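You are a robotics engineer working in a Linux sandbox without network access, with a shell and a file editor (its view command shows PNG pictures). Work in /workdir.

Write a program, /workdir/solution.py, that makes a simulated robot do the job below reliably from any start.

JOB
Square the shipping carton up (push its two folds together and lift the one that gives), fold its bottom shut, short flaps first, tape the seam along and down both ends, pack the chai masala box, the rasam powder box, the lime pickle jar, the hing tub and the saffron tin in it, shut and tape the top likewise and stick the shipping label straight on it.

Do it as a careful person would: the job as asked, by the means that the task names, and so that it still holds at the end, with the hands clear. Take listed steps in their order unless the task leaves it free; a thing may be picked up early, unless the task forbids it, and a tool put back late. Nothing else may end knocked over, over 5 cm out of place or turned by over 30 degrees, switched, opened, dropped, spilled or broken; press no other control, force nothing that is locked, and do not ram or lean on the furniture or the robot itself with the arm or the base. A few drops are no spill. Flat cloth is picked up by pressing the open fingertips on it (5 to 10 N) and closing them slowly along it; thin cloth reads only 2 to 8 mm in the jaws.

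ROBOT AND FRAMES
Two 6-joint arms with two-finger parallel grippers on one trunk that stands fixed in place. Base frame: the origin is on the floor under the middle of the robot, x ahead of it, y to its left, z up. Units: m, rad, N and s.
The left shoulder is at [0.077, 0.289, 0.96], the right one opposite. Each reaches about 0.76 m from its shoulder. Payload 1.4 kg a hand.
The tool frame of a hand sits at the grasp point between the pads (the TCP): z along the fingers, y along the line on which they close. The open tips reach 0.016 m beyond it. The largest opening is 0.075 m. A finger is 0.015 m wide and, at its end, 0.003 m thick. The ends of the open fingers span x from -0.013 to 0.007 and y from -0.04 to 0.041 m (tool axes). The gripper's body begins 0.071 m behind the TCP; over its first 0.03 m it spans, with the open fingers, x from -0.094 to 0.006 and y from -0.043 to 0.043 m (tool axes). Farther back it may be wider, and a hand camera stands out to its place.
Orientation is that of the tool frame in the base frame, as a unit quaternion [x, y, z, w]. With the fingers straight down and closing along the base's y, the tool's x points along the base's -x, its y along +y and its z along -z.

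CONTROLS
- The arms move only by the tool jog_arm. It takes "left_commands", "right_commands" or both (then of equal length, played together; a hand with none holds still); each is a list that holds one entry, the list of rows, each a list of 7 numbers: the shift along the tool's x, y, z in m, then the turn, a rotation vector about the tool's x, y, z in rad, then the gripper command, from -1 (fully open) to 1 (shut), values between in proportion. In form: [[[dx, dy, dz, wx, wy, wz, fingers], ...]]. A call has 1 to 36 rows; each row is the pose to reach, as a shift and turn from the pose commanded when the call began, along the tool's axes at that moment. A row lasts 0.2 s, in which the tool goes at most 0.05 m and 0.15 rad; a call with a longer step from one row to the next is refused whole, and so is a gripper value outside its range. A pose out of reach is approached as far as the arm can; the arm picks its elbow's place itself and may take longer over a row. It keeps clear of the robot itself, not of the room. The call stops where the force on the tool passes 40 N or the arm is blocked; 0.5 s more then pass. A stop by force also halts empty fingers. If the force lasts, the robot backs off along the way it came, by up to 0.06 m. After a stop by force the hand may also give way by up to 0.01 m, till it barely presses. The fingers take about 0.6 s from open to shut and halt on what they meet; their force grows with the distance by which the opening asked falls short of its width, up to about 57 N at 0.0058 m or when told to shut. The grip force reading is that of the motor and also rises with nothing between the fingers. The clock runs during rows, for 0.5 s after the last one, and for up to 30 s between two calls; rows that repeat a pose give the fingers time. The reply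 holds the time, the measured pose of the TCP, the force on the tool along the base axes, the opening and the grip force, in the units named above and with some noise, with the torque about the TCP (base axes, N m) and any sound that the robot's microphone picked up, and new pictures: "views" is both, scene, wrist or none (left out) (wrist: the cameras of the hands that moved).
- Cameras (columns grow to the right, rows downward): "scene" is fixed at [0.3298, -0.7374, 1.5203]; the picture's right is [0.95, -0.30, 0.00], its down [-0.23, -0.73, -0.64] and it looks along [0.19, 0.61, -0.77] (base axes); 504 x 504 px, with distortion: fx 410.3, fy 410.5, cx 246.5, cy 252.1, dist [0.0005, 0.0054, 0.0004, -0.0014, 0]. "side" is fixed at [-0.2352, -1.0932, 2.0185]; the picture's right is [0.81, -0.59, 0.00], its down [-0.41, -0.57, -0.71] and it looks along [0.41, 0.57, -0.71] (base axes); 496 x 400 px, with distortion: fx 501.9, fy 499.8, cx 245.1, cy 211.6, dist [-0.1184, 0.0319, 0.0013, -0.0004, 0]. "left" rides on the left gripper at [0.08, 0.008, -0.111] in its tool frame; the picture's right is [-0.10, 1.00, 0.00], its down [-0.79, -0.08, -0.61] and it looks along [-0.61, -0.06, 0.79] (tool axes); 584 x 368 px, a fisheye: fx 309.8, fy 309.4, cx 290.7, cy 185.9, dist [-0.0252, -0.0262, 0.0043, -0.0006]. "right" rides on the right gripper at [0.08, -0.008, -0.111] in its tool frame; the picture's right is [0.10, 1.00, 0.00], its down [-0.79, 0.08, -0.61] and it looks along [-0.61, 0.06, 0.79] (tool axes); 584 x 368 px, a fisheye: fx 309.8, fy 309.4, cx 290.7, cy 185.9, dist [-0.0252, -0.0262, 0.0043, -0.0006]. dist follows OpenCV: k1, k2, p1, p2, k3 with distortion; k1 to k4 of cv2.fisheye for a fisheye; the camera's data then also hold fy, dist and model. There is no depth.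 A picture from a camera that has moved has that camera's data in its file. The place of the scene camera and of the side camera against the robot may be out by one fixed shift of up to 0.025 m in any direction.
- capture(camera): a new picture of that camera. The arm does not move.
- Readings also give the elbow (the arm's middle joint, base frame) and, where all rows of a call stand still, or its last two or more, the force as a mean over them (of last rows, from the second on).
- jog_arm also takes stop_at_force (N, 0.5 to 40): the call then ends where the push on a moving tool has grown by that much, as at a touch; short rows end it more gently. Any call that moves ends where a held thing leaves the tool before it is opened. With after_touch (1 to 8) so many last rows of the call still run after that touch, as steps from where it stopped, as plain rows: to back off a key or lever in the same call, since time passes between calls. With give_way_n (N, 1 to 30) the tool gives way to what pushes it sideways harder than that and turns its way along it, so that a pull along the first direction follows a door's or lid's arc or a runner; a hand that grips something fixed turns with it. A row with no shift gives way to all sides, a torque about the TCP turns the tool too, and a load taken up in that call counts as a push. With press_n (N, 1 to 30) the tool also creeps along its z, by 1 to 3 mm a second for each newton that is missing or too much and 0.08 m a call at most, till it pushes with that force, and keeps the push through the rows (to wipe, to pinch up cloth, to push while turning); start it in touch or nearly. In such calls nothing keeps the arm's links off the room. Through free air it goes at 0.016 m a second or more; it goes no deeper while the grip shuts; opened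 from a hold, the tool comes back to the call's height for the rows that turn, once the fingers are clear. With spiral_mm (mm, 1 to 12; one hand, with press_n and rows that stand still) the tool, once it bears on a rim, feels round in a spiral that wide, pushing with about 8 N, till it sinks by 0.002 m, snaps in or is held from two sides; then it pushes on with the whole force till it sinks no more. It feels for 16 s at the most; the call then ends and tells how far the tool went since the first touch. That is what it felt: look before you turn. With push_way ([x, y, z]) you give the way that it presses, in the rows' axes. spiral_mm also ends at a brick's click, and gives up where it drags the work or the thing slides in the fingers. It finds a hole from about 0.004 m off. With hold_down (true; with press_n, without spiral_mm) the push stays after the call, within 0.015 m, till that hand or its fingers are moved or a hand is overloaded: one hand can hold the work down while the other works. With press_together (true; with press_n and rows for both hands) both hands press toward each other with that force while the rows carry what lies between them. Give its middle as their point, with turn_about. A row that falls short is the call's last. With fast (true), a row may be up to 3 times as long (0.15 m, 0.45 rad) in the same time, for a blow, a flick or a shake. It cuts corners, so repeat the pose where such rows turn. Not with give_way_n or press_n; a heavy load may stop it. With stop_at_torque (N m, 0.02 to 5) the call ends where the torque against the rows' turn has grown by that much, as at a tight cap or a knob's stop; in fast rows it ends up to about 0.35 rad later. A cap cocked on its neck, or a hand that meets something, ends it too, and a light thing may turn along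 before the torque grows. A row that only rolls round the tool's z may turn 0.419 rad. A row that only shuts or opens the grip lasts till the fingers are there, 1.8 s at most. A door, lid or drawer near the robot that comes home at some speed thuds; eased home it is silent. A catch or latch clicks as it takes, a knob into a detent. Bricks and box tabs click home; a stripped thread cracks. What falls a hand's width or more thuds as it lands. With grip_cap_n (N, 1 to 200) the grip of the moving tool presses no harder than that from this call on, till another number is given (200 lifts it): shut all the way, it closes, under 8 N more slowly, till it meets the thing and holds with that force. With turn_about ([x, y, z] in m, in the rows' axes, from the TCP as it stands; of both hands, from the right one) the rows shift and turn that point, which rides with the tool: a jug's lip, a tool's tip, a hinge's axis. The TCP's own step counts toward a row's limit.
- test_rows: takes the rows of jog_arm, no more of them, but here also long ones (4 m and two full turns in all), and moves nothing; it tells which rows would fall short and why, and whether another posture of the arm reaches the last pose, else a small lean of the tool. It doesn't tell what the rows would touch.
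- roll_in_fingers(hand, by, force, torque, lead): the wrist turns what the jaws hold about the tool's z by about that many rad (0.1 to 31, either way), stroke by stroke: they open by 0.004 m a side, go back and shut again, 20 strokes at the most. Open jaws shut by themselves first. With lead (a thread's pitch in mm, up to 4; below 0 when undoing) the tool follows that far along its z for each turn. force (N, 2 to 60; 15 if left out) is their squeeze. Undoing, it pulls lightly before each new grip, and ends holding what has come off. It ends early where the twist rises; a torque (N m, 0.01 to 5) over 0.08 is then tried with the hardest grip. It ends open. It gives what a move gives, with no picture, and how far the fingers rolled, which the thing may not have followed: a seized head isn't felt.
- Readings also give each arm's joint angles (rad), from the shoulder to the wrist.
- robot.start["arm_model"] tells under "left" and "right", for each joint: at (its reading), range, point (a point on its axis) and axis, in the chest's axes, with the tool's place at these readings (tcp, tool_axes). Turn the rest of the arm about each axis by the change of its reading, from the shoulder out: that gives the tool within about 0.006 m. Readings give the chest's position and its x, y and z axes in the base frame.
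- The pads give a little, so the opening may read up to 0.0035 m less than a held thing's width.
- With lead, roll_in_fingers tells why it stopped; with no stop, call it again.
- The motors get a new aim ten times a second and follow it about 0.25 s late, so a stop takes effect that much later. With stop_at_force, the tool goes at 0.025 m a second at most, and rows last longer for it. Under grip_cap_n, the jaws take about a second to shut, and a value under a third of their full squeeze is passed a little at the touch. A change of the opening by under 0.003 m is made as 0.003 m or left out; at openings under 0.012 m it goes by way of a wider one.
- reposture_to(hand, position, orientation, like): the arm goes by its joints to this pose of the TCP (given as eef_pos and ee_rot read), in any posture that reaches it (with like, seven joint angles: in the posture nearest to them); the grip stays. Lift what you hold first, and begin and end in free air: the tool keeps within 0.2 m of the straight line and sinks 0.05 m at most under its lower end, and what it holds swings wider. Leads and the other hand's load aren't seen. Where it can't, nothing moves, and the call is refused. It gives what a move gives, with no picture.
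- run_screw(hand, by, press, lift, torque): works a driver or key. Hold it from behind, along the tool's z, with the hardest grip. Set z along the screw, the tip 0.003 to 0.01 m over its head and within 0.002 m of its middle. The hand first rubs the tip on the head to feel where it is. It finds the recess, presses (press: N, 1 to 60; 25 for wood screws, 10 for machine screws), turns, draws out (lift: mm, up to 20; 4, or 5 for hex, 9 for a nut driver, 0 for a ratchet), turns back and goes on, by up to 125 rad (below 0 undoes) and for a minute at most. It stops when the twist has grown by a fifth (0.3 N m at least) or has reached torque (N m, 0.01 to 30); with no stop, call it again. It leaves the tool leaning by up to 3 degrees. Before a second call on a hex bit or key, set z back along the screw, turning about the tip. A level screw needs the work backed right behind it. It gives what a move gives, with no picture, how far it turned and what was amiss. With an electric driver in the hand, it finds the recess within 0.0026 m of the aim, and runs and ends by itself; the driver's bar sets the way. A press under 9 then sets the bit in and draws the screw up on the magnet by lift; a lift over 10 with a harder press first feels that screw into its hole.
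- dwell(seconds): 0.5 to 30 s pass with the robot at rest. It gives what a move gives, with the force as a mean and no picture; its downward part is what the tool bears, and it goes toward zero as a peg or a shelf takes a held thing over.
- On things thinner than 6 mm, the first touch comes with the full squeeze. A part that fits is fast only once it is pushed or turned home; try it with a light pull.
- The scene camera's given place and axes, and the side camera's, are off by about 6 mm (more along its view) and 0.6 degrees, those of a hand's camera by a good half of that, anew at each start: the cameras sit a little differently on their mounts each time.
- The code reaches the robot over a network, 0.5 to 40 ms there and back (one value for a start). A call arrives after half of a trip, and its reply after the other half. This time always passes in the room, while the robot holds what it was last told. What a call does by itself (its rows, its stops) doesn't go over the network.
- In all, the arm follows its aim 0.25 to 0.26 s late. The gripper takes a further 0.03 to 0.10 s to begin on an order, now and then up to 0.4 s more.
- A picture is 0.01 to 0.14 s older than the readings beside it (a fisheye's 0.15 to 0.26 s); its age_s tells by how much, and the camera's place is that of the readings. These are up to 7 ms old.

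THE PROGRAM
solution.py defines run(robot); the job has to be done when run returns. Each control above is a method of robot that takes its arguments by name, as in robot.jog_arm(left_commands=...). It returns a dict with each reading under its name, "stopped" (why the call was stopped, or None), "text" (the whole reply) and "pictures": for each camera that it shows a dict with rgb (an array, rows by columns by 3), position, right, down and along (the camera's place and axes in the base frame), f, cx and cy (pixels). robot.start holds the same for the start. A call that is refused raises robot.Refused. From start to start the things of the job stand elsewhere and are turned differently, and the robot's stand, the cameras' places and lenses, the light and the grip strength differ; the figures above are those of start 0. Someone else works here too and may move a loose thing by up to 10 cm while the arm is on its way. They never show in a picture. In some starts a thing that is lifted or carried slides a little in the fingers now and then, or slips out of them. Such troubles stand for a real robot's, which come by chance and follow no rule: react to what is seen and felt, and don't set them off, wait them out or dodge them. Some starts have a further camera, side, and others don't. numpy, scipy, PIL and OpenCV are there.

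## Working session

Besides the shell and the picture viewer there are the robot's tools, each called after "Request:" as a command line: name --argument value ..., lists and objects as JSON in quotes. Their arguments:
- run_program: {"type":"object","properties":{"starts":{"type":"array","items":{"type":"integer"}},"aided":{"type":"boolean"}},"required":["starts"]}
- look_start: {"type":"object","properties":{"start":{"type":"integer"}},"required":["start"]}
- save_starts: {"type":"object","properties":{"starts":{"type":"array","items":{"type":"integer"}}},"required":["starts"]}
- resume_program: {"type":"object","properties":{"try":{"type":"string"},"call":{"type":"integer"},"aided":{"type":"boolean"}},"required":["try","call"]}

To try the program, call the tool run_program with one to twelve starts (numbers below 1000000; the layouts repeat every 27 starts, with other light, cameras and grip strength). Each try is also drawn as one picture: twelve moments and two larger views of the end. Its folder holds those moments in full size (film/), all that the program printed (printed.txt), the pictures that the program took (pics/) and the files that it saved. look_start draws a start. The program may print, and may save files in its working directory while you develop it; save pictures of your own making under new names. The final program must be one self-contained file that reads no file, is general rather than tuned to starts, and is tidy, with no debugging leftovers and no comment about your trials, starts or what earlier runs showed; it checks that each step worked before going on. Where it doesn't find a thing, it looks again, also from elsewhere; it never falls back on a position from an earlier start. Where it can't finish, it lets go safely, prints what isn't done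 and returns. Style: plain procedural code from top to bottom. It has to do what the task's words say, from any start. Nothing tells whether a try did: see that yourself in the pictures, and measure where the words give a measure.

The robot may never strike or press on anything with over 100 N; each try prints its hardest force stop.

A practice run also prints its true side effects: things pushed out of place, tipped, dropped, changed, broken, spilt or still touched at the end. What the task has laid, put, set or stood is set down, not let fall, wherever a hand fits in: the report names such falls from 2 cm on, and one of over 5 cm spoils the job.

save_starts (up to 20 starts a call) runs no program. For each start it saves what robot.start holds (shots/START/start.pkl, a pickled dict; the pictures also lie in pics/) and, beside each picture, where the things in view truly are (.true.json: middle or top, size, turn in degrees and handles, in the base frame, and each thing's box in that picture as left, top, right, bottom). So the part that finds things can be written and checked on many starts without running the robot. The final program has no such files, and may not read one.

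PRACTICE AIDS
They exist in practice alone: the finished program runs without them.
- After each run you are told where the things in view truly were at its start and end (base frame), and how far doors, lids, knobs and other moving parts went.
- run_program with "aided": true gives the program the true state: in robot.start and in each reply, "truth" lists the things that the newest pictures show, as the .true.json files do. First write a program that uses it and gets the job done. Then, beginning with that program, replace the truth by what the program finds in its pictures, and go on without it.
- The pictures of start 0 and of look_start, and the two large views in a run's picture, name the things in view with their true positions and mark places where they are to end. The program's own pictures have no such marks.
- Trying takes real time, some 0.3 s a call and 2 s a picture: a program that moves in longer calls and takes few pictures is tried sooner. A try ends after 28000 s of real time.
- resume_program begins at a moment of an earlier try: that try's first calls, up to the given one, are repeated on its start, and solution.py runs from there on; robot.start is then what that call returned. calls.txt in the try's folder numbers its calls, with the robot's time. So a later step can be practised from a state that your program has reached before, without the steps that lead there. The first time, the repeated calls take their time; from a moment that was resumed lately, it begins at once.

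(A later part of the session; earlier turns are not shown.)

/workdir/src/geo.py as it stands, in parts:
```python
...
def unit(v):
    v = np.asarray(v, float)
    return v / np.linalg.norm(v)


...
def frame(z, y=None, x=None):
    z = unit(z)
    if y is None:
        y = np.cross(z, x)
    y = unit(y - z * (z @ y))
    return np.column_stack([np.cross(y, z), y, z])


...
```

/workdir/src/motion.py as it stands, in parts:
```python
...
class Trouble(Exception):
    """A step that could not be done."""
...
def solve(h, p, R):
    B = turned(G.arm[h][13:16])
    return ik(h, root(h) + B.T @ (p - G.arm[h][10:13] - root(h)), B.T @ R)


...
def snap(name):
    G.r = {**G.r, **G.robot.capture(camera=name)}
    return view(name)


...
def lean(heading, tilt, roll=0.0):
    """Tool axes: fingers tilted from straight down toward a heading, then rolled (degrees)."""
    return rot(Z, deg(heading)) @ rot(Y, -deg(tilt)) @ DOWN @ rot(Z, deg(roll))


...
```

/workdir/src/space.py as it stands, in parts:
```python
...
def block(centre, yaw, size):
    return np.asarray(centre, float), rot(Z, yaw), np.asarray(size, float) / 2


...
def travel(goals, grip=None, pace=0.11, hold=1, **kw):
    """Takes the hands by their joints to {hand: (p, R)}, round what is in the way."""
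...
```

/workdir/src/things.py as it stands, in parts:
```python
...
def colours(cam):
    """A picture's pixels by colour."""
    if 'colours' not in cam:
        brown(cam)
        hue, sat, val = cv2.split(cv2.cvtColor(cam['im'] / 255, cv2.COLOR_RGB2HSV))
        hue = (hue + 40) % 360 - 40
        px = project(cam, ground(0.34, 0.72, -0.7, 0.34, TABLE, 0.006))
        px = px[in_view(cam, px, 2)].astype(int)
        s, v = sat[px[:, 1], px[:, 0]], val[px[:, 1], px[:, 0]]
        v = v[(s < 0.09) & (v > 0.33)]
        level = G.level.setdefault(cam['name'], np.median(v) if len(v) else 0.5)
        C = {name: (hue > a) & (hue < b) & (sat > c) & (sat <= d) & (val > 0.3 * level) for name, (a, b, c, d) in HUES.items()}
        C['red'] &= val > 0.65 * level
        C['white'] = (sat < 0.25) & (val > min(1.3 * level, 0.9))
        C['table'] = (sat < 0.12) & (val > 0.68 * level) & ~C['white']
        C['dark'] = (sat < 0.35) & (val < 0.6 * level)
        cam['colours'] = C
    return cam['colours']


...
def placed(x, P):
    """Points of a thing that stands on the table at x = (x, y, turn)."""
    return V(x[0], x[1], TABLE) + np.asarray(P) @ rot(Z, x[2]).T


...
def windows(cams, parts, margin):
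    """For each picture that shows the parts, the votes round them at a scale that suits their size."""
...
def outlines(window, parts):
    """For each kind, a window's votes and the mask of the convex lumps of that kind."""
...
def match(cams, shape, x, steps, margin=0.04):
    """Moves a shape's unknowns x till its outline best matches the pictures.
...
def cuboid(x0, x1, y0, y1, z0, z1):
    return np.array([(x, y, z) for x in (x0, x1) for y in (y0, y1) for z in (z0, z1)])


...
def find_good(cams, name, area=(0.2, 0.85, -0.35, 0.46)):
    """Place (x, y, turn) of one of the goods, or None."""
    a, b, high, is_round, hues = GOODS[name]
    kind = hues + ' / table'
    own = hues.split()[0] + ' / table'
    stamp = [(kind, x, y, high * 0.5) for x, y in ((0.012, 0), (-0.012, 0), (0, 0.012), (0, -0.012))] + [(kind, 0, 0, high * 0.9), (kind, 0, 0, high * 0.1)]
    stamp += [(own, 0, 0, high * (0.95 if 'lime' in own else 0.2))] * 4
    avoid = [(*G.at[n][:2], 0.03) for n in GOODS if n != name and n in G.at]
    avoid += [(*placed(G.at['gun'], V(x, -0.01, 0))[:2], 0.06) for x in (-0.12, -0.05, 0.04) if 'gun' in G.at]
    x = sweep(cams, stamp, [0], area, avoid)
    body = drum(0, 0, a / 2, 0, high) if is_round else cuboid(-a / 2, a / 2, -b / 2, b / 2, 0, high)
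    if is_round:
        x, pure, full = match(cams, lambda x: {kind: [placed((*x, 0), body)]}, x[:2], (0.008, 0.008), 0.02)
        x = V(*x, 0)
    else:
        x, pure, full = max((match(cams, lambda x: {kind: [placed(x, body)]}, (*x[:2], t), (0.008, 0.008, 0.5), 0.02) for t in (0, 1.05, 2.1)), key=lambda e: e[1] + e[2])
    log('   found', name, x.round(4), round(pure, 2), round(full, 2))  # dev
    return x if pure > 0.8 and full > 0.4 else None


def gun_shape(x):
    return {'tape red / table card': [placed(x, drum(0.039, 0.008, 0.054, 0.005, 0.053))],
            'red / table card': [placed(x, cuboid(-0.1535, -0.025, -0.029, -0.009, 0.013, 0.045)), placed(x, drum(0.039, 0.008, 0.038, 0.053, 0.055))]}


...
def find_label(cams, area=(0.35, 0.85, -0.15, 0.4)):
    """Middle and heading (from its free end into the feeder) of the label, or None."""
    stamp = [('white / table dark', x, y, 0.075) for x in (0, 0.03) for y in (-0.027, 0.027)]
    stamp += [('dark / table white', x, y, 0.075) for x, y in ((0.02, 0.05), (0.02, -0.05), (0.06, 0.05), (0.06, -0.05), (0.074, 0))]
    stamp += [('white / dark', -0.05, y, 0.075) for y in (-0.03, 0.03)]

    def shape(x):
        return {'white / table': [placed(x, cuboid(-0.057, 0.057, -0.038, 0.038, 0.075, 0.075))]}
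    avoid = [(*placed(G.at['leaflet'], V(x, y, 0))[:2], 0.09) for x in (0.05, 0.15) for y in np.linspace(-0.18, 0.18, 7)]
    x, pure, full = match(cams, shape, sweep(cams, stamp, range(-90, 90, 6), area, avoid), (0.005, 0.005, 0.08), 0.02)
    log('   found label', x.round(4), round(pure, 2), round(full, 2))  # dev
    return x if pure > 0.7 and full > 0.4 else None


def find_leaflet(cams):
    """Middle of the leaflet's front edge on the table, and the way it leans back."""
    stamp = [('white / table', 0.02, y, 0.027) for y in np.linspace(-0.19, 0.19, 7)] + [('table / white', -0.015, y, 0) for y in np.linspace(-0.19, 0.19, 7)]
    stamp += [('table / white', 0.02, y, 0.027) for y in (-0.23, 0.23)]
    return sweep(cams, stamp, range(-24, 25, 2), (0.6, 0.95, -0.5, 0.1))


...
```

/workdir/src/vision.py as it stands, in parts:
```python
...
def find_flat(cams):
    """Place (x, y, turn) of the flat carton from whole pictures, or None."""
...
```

View /workdir/v/a.png

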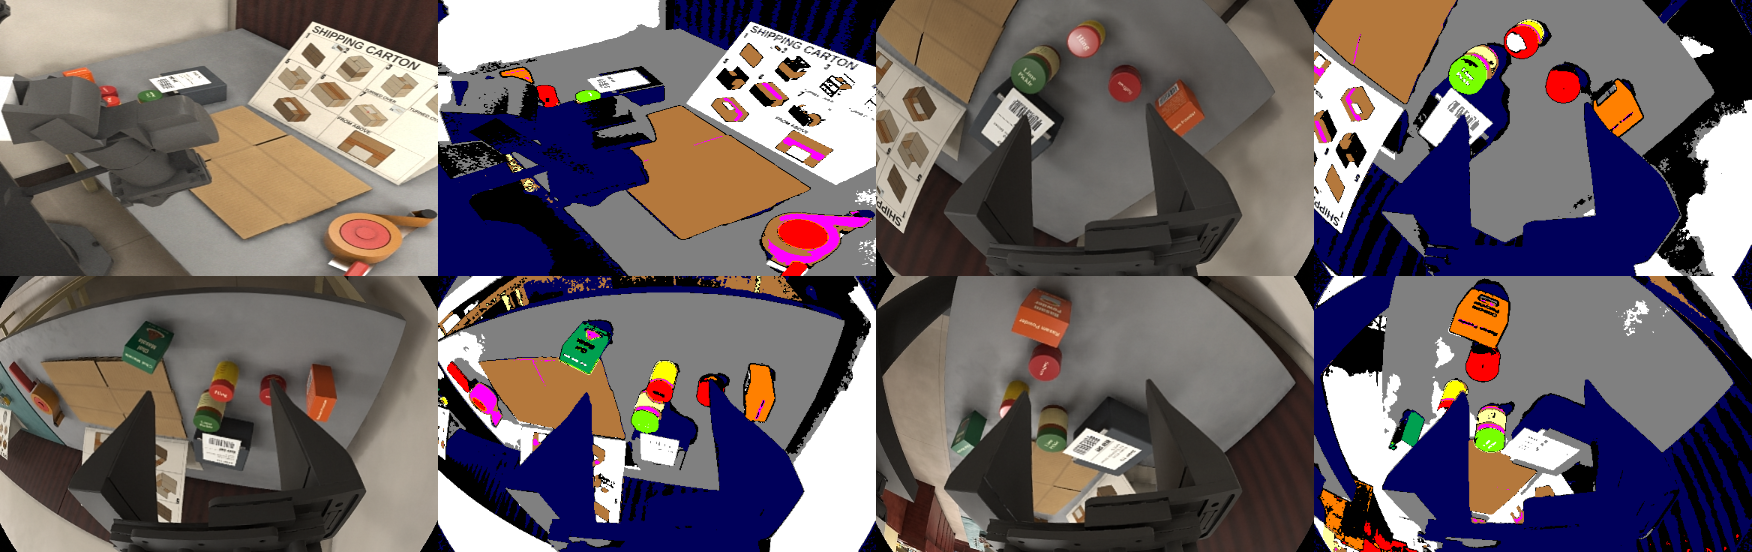

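```bash
cd /workdir/src; python3 - <<'E'
s=open('things.py').read()
s=s.replace("""        v = v[(s < 0.09) & (v > 0.33)]
        level = G.level.setdefault(cam['name'], np.median(v) if len(v) else 0.5)
""","""        v = v[(s < 0.09) & (v > 0.33)]
        if len(v) > 600:
            G.level[cam['name']] = np.percentile(v, 60)
        level = G.level.get(cam['name'], 0.55)
""")
s=s.replace("val > min(1.3 * level, 0.9))","val > min(1.35 * level, 0.92))").replace("val > 0.68 * level) & ~C['white']","val > 0.65 * level) & ~C['white']")
a=s.index("    stamp = [('white / table dark'"); b=s.index("    def shape(x):\n        return {'white / table'")
s=s[:a]+"""    stamp = [('white /', x, y, 0.075) for x in (-0.048, -0.024, 0, 0.024, 0.048) for y in (-0.03, 0.03)]
    stamp += [('/ white', x, y, 0.075) for x in (-0.048, -0.024, 0, 0.024, 0.048) for y in (-0.05, 0.05)]
    stamp += [('dark / white', 0.072, y, 0.075) for y in (-0.03, 0, 0.03)] + [('/ white', -0.07, y, 0.075) for y in (-0.03, 0, 0.03)]

"""+s[b:]
s=s.replace("'tape red / table card'","'tape red / table'")
open('things.py','w').write(s)
E
cd ..; python3 tools/test_things.py 079 2>&1 | cut -c1-200
```

```text
0 0,1,0 0.96/0.84 | 5,-1 1.00/0.79 | 5,-4 1.00/0.84 | 3,-2 0.99/0.70 | 5,-2,2 0.87/0.62 | 4,-1,1 0.98/0.77 | 3,-3,-0 0.88/0.74 | [ 0.815 -0.245  0.07 ] 0.338 0.356 -0.844 1.6s
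1 -2,-1,-0 0.97/0.86 | 6,-6 0.99/0.80 | 7,-5 0.99/0.81 | 7,-5 1.00/0.71 | 5,-6,3 0.96/0.61 | 7,-3,-1 0.91/0.83 | 5,-6,1 0.90/0.77 | [ 0.72  -0.28   0.035] 0.286 0.354 -0.846 1.5s
10 -1,2,0 0.96/0.88 | 6,-4 0.99/0.81 | 6,-5 0.95/0.64 | 4,-4 0.96/0.93 | 3,-4,-6 0.93/0.61 | 8,-4,1 0.93/0.78 | 5,-5,-0 0.80/0.68 | [ 0.71  -0.195  0.14 ] 0.278 0.354 -0.838 1.4s
11 -1,1,1 0.95/0.78 | 4,-4 1.00/0.79 | 2,-4 0.97/0.59 | 4,-3 0.98/0.75 | 2,-3,-3 0.96/0.59 | 4,-4,1 0.95/0.76 | 3,-5,-0 0.83/0.75 | [ 0.705 -0.23  -0.035] 0.242 0.356 -0.838 1.5s
12 1,0,-1 0.94/0.80 | 3,0 0.97/0.79 | 4,-1 0.95/0.73 | 3,-1 0.96/0.76 | 4,1,1 0.86/0.69 | 3,-0,0 0.94/0.65 | 2,-1,-0 0.80/0.58 | [ 0.78  -0.175 -0.07 ] 0.292 0.456 -0.738 1.5s
2 -0,1,1 0.97/0.89 | 6,-2 0.99/0.76 | 4,-4 0.99/0.88 | 4,-3 0.98/0.72 | 5,-2,-5 0.92/0.70 | 6,-2,1 0.93/0.74 | 2,-2,-1 0.79/0.64 | [ 0.715 -0.235 -0.07 ] 0.340 0.352 -0.844 1.8s
3 -0,1,1 0.96/0.87 | 2,-5 0.99/0.63 | 2,-6 0.99/0.82 | 2,-6 0.98/0.84 | -1,-3,-11 0.93/0.64 | 2,-5,1 0.99/0.80 | 0,-5,0 0.78/0.69 | [ 0.75  -0.225  0.105] 0.292 0.360 -0.834 1.6s
4 4,5,-1 0.94/0.83 | 2,-2 0.98/0.77 | 1,-4 0.94/0.75 | 3,0 0.92/0.93 | 2,-4,-1 0.92/0.74 | 2,-1,1 0.96/0.85 | -1,3,-1 0.82/0.63 | [ 0.765 -0.22   0.105] 0.296 0.452 -0.734 1.5s
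6 -0,2,-0 0.97/0.89 | 3,-1 0.96/0.77 | 3,-2 0.99/0.78 | 2,-2 0.97/0.84 | 3,0,-2 0.94/0.72 | 3,-1,-1 0.97/0.76 | 1,-2,-0 0.76/0.60 | [ 0.8   -0.23   0.105] 0.342 0.404 -0.792 1.5s
7 1,-1,-0 0.96/0.88 | 6,-3 0.99/0.79 | 6,-2 0.99/0.78 | 3,-2 0.93/0.69 | 3,-2,-6 0.91/0.63 | 5,-3,0 0.97/0.76 | 4,-4,-0 0.83/0.72 | [ 0.79  -0.255 -0.035] 0.304 0.360 -0.840 1.5s
8 -0,1,-0 0.95/0.87 | 1,-3 0.99/0.77 | 1,-5 0.99/0.82 | -1,-5 0.99/0.75 | -1,-4,-0 0.93/0.71 | 0,-4,-1 0.98/0.77 | -1,-3,-1 0.79/0.66 | [ 0.665 -0.27  -0.035] 0.228 0.408 -0.790 1.4s
9 1,2,0 0.96/0.86 | 3,-3 0.99/0.76 | 4,-5 0.97/0.87 | NONE 0.80/0.68 | 3,-4,1 0.94/0.78 | 3,-2,0 0.96/0.71 | 1,-2,1 0.83/0.66 | [ 0.665 -0.235  0.14 ] 0.288 0.350 -0.842 1.8s
```

```bash
cd /workdir/src; python3 - <<'E'
s=open('things.py').read()
s=s.replace("""        C['table'] =""","""        C['paper'] = C['white'] | ((sat > 0.08) & (sat < 0.27) & (hue > 20) & (hue < 65) & (val > 1.05 * level))
        C['table'] =""").replace("& ~C['white']","& ~C['paper']")
s=s.replace("[('white / table', 0.02, y, 0.027)","[('paper / table', 0.02, y, 0.027)").replace("('table / white', -0.015","('table / paper', -0.015").replace("('table / white', 0.02","('table / paper', 0.02")
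s=s.replace("return x if pure > 0.8 and full > 0.4 else None\n\n\ndef gun_shape","return x if pure > 0.65 and full > 0.4 else None\n\n\ndef gun_shape").replace("pure > 0.7 and full > 0.4","pure > 0.55 and full > 0.4")
open('things.py','w').write(s)
E
cd ..; python3 tools/test_things.py 079 2>&1 | cut -d'|' -f4,7,8
cat > src/carton.py <<'E'
from things import *

RIM = 0.051
SIDES = ('left', 'right', 'far', 'near')


def sides(c, psi, skew=0.0):
    """For each side of a carton whose rim has its middle at c: the middle of its hinge, its outward direction and its length."""
    square, leaning = rot(Z, psi), rot(Z, psi + skew)
    return {'left': (c + square @ Y * LONG / 2 - Z * CARD, leaning @ Y, WIDE), 'right': (c - square @ Y * LONG / 2 - Z * CARD, -leaning @ Y, WIDE),
            'far': (c + leaning @ X * WIDE / 2, square @ X, LONG), 'near': (c - leaning @ X * WIDE / 2, -square @ X, LONG)}


def panels(c, psi, skew, flaps, legs):
    """Walls and upper flaps as (middle of one edge, its direction, way to the opposite edge, length); legs: the lower flaps are straight."""
    out = {}
    for name, (hinge, n, length) in sides(c, psi, skew).items():
        a, along = deg(flaps[name]), np.cross(Z, n)
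        out['wall ' + name] = (hinge, along, -Z * (2 * (hinge[2] - c[2] + RIM) + (FLAP if legs else 0.002)), length)
        out['flap ' + name] = (hinge, along, (Z * math.cos(a) - n * math.sin(a)) * FLAP, length - 0.006)
    return out


def sheets(parts):
    """The panels, with their thickness, cut into lumps that are small enough to stay convex in a fisheye's picture."""
    out = []
    for mid, along, way, length in parts.values():
        A = np.array([along * length, way, unit(np.cross(along, way)) * CARD])
        out += [mid + cuboid(a, a + 0.5, 0, 1, -0.5, 0.5) @ A for a in (-0.5, 0)]
    return out


def set_box(**news):
    """Notes what is known of the standing carton (c, psi, skew, legs, angles of the upper flaps), also as obstacles."""
    box = G.box
    for key, value in news.items():
        (box.flaps if key in SIDES else vars(box))[key] = value
    box.c = V(*box.c[:2], TABLE + (2 * RIM + FLAP if box.legs else 2 * RIM + 0.002))
    G.blocks.pop('carton', None)
    for name, (mid, along, way, length) in panels(box.c, box.psi, box.skew, box.flaps, box.legs).items():
        G.blocks[name] = (mid + way / 2, frame(way, x=along), V(length, CARD, np.linalg.norm(way)) / 2)
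    return box.c, box.psi


def look(*hands):
    """New pictures from the fixed cameras, and from these hands once they are at their lookouts."""
    away = {h: LOOKOUT[h] for h in hands if np.abs(solve(h, *LOOKOUT[h])[0] - G.q[h]).max() > 0.02 or G.grip[h] > -1}
    if away:
        travel(away, grip=-1.0, hold=2)
    return [snap(name) for name in (*hands, *G.watchers)]


def fit_box(cams, legs, free, guess=None, loose=1.0):
    """Fits the standing carton's place, and its skew and flaps if named in free. Returns the news, the fit's purity and its score."""
    box = G.box
    rim = TABLE + (2 * RIM + FLAP if legs else 2 * RIM + 0.002)

    def news(x):
        return {'skew': box.skew, **box.flaps, 'c': V(x[0], x[1], rim), 'psi': x[2], 'legs': legs, **dict(zip(free, x[3:]))}

    def shape(x):
        n = news(x)
        return {CARDBOARD: sheets(panels(n['c'], n['psi'], n['skew'], n, legs))}
    x = [*(guess or (*box.c[:2], box.psi)), *(box.skew if k == 'skew' else box.flaps[k] for k in free)]
    x, pure, _ = match(cams, shape, x, [0.012 * loose, 0.012 * loose, 0.08 * loose, *(0.08 if k == 'skew' else 12 for k in free)], 0.04 * loose)
    return news(x), pure, covered(cams, shape(x))


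def covered(cams, parts):
    """The share of the cardboard in and just round an outline that lies inside it."""
    inside = near = 0.0
    for w in windows(cams, parts, 0.03):
        for crop, mask in outlines(w, parts):
            reach = int(0.025 * w[2] * w[0]['f'][0] / np.linalg.norm(parts[CARDBOARD][0][0] - w[0]['p'])) | 1
            card = np.maximum(crop, 0) / w[2] ** 2
            inside, near = inside + card[mask > 0].sum(), near + card[cv2.dilate(mask, np.ones((2 * reach + 1,) * 2)) > 0].sum()
    return inside / (near + 1)


def see_box(*hands, free=()):
    """Measures the standing carton; returns the middle of its rim and its turn."""
    cams = look(*hands)
    best = fit_box(cams, G.box.legs, free)
    if min(best[1:]) < 0.94:
        tries = [fit_box(cams, G.box.legs, free, (*(G.box.c[:2] + d), G.box.psi), 3.0) for d in ((0, 0), (0.06, 0), (-0.06, 0), (0, 0.06), (0, -0.06))]
        best = max([best] + tries, key=lambda e: e[1] + e[2])
    G.box.sure = min(best[1:])
    set_box(**best[0])
    G.spy.box(cams, best, free)  # dev
    return G.box.c, G.box.psi


def lying_frame(x):
    """Middle and axes of the opened carton as it lies on a long wall, bottom flaps toward the robot; x = (x, y, turn, skew)."""
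    return V(x[0], x[1], TABLE + WIDE / 2 * math.cos(x[3]) + CARD / 2), rot(Z, x[2]) @ rot(Y, -math.pi / 2)


def lying_shape(x):
    mid, A = lying_frame(x)
    return {CARDBOARD: [mid + lump @ A.T for lump in sheets(panels(Z * RIM, 0, x[3], dict.fromkeys(SIDES, 0), True))]}


def see_lying(guess):
    """Place (x, y, turn, skew) of the lying carton and how well that fits."""
    cams = look(*HANDS)
    fits = [match(cams, lying_shape, (*guess[:3], deg(skew)), (0.015, 0.015, 0.08, 0.15), 0.07) for skew in (18, 45, 75)]
    x, pure, cover = max(((x, pure, covered(cams, lying_shape(x))) for x, pure, _ in fits), key=lambda e: e[1] + e[2])
    G.spy.lying(cams, x, pure, cover)  # dev
    return x, min(pure, cover)


def see_flat(guess):
    """Place (x, y, turn) of the flat carton, looked for near a guess and then everywhere."""
    cams = look(*HANDS)

    def shape(x):
        return {CARDBOARD: [placed(x, cuboid(a * 0.135, (a + 1) * 0.135, b * 0.1025, (b + 1) * 0.1025, 0.002, 0.012)) for a in (-1, 0) for b in (-2, -1, 0, 1)]}
    x, pure, _ = match(cams, shape, guess, (0.015, 0.015, 0.08), 0.07)
    if min(pure, covered(cams, shape(x))) < 0.94:
        anew = find_flat(cams)
        if anew is None:
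            raise Trouble('the flat carton is not to be seen')
        anew[2] += math.pi * round((guess[2] - anew[2]) / math.pi)
        x, pure, _ = match(cams, shape, anew, (0.01, 0.01, 0.05), 0.05)
    G.spy.flat(cams, x, pure, covered(cams, shape(x)))  # dev
    G.blocks['carton'] = block((*x[:2], TABLE + 0.007), x[2], (0.272, 0.41, 0.014))
    return x
E
python3 - <<'E'
s=open('/workdir/src/carton.py').read()
s=s.replace("SIDES = ('left', 'right', 'far', 'near')\n","""SIDES = ('left', 'right', 'far', 'near')
CARDBOARD = 'card tape / table paper'
LOOKOUT = {'left': (V(0.28, 0.13, 1.04), lean(-72, 38, -70)), 'right': (V(0.22, -0.34, 1.02), lean(0, 45, -35))}
""")
open('/workdir/src/carton.py','w').write(s)
E
```

```text
 3,-2 0.99/0.70 | 3,-3,-0 0.88/0.74 | [ 0.8  -0.24  0.  ] 0.338 0.356 -0.844 1.4s
 7,-5 1.00/0.71 | 5,-6,1 0.90/0.77 | [ 0.715 -0.265  0.   ] 0.286 0.354 -0.846 1.6s
 4,-4 0.96/0.93 | 5,-5,-0 0.80/0.68 | [ 0.71  -0.21   0.209] 0.278 0.356 -0.838 1.5s
 4,-3 0.98/0.75 | 3,-5,-0 0.83/0.75 | [ 0.705 -0.235  0.035] 0.242 0.358 -0.838 1.5s
 3,-1 0.96/0.76 | 2,-1,-0 0.80/0.58 | [ 0.76  -0.165 -0.105] 0.292 0.456 -0.738 1.4s
 4,-3 0.98/0.72 | 2,-2,-1 0.80/0.64 | [ 0.705 -0.235 -0.07 ] 0.340 0.354 -0.844 1.3s
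 2,-6 0.98/0.84 | 0,-5,0 0.78/0.69 | [ 0.74 -0.2   0.07] 0.292 0.362 -0.834 1.4s
 3,0 0.92/0.93 | -1,3,-1 0.82/0.63 | [ 0.755 -0.2    0.07 ] 0.296 0.452 -0.734 1.5s
 2,-2 0.97/0.84 | 0,-2,-0 0.76/0.60 | [ 0.795 -0.25   0.209] 0.342 0.404 -0.792 1.6s
 3,-2 0.93/0.69 | 4,-4,-0 0.83/0.72 | [ 0.77  -0.255  0.035] 0.304 0.360 -0.840 1.4s
 -1,-5 0.99/0.75 | -1,-3,-1 0.79/0.66 | [ 0.655 -0.225 -0.105] 0.228 0.410 -0.790 1.4s
 1,-2 0.80/0.68 | 1,-2,1 0.83/0.66 | [ 0.66  -0.235  0.175] 0.288 0.352 -0.842 1.5s
```

```bash
cd /workdir; ls; wc -l src/* dev/*
```

```text
cmd
data
dev
exp1.py
joints.log
old
pics
runs
shots
solution.py
src
start0
tools
v
      0 src/__pycache__
     53 src/calib.py
    129 src/carton.py
    134 src/geo.py
     34 src/harness.py
    258 src/motion.py
    122 src/space.py
    199 src/things.py
    192 src/vision.py
      0 dev/__pycache__
     53 dev/calib.py
     41 dev/dbg.py
    245 dev/folding.py
    134 dev/geo.py
     25 dev/gunlib.py
    265 dev/motion.py
     38 dev/packing.py
    123 dev/space.py
     56 dev/taping.py
     46 dev/tipping.py
    192 dev/vision.py
   2339 total
wc: dev/__pycache__: Is a directory
```

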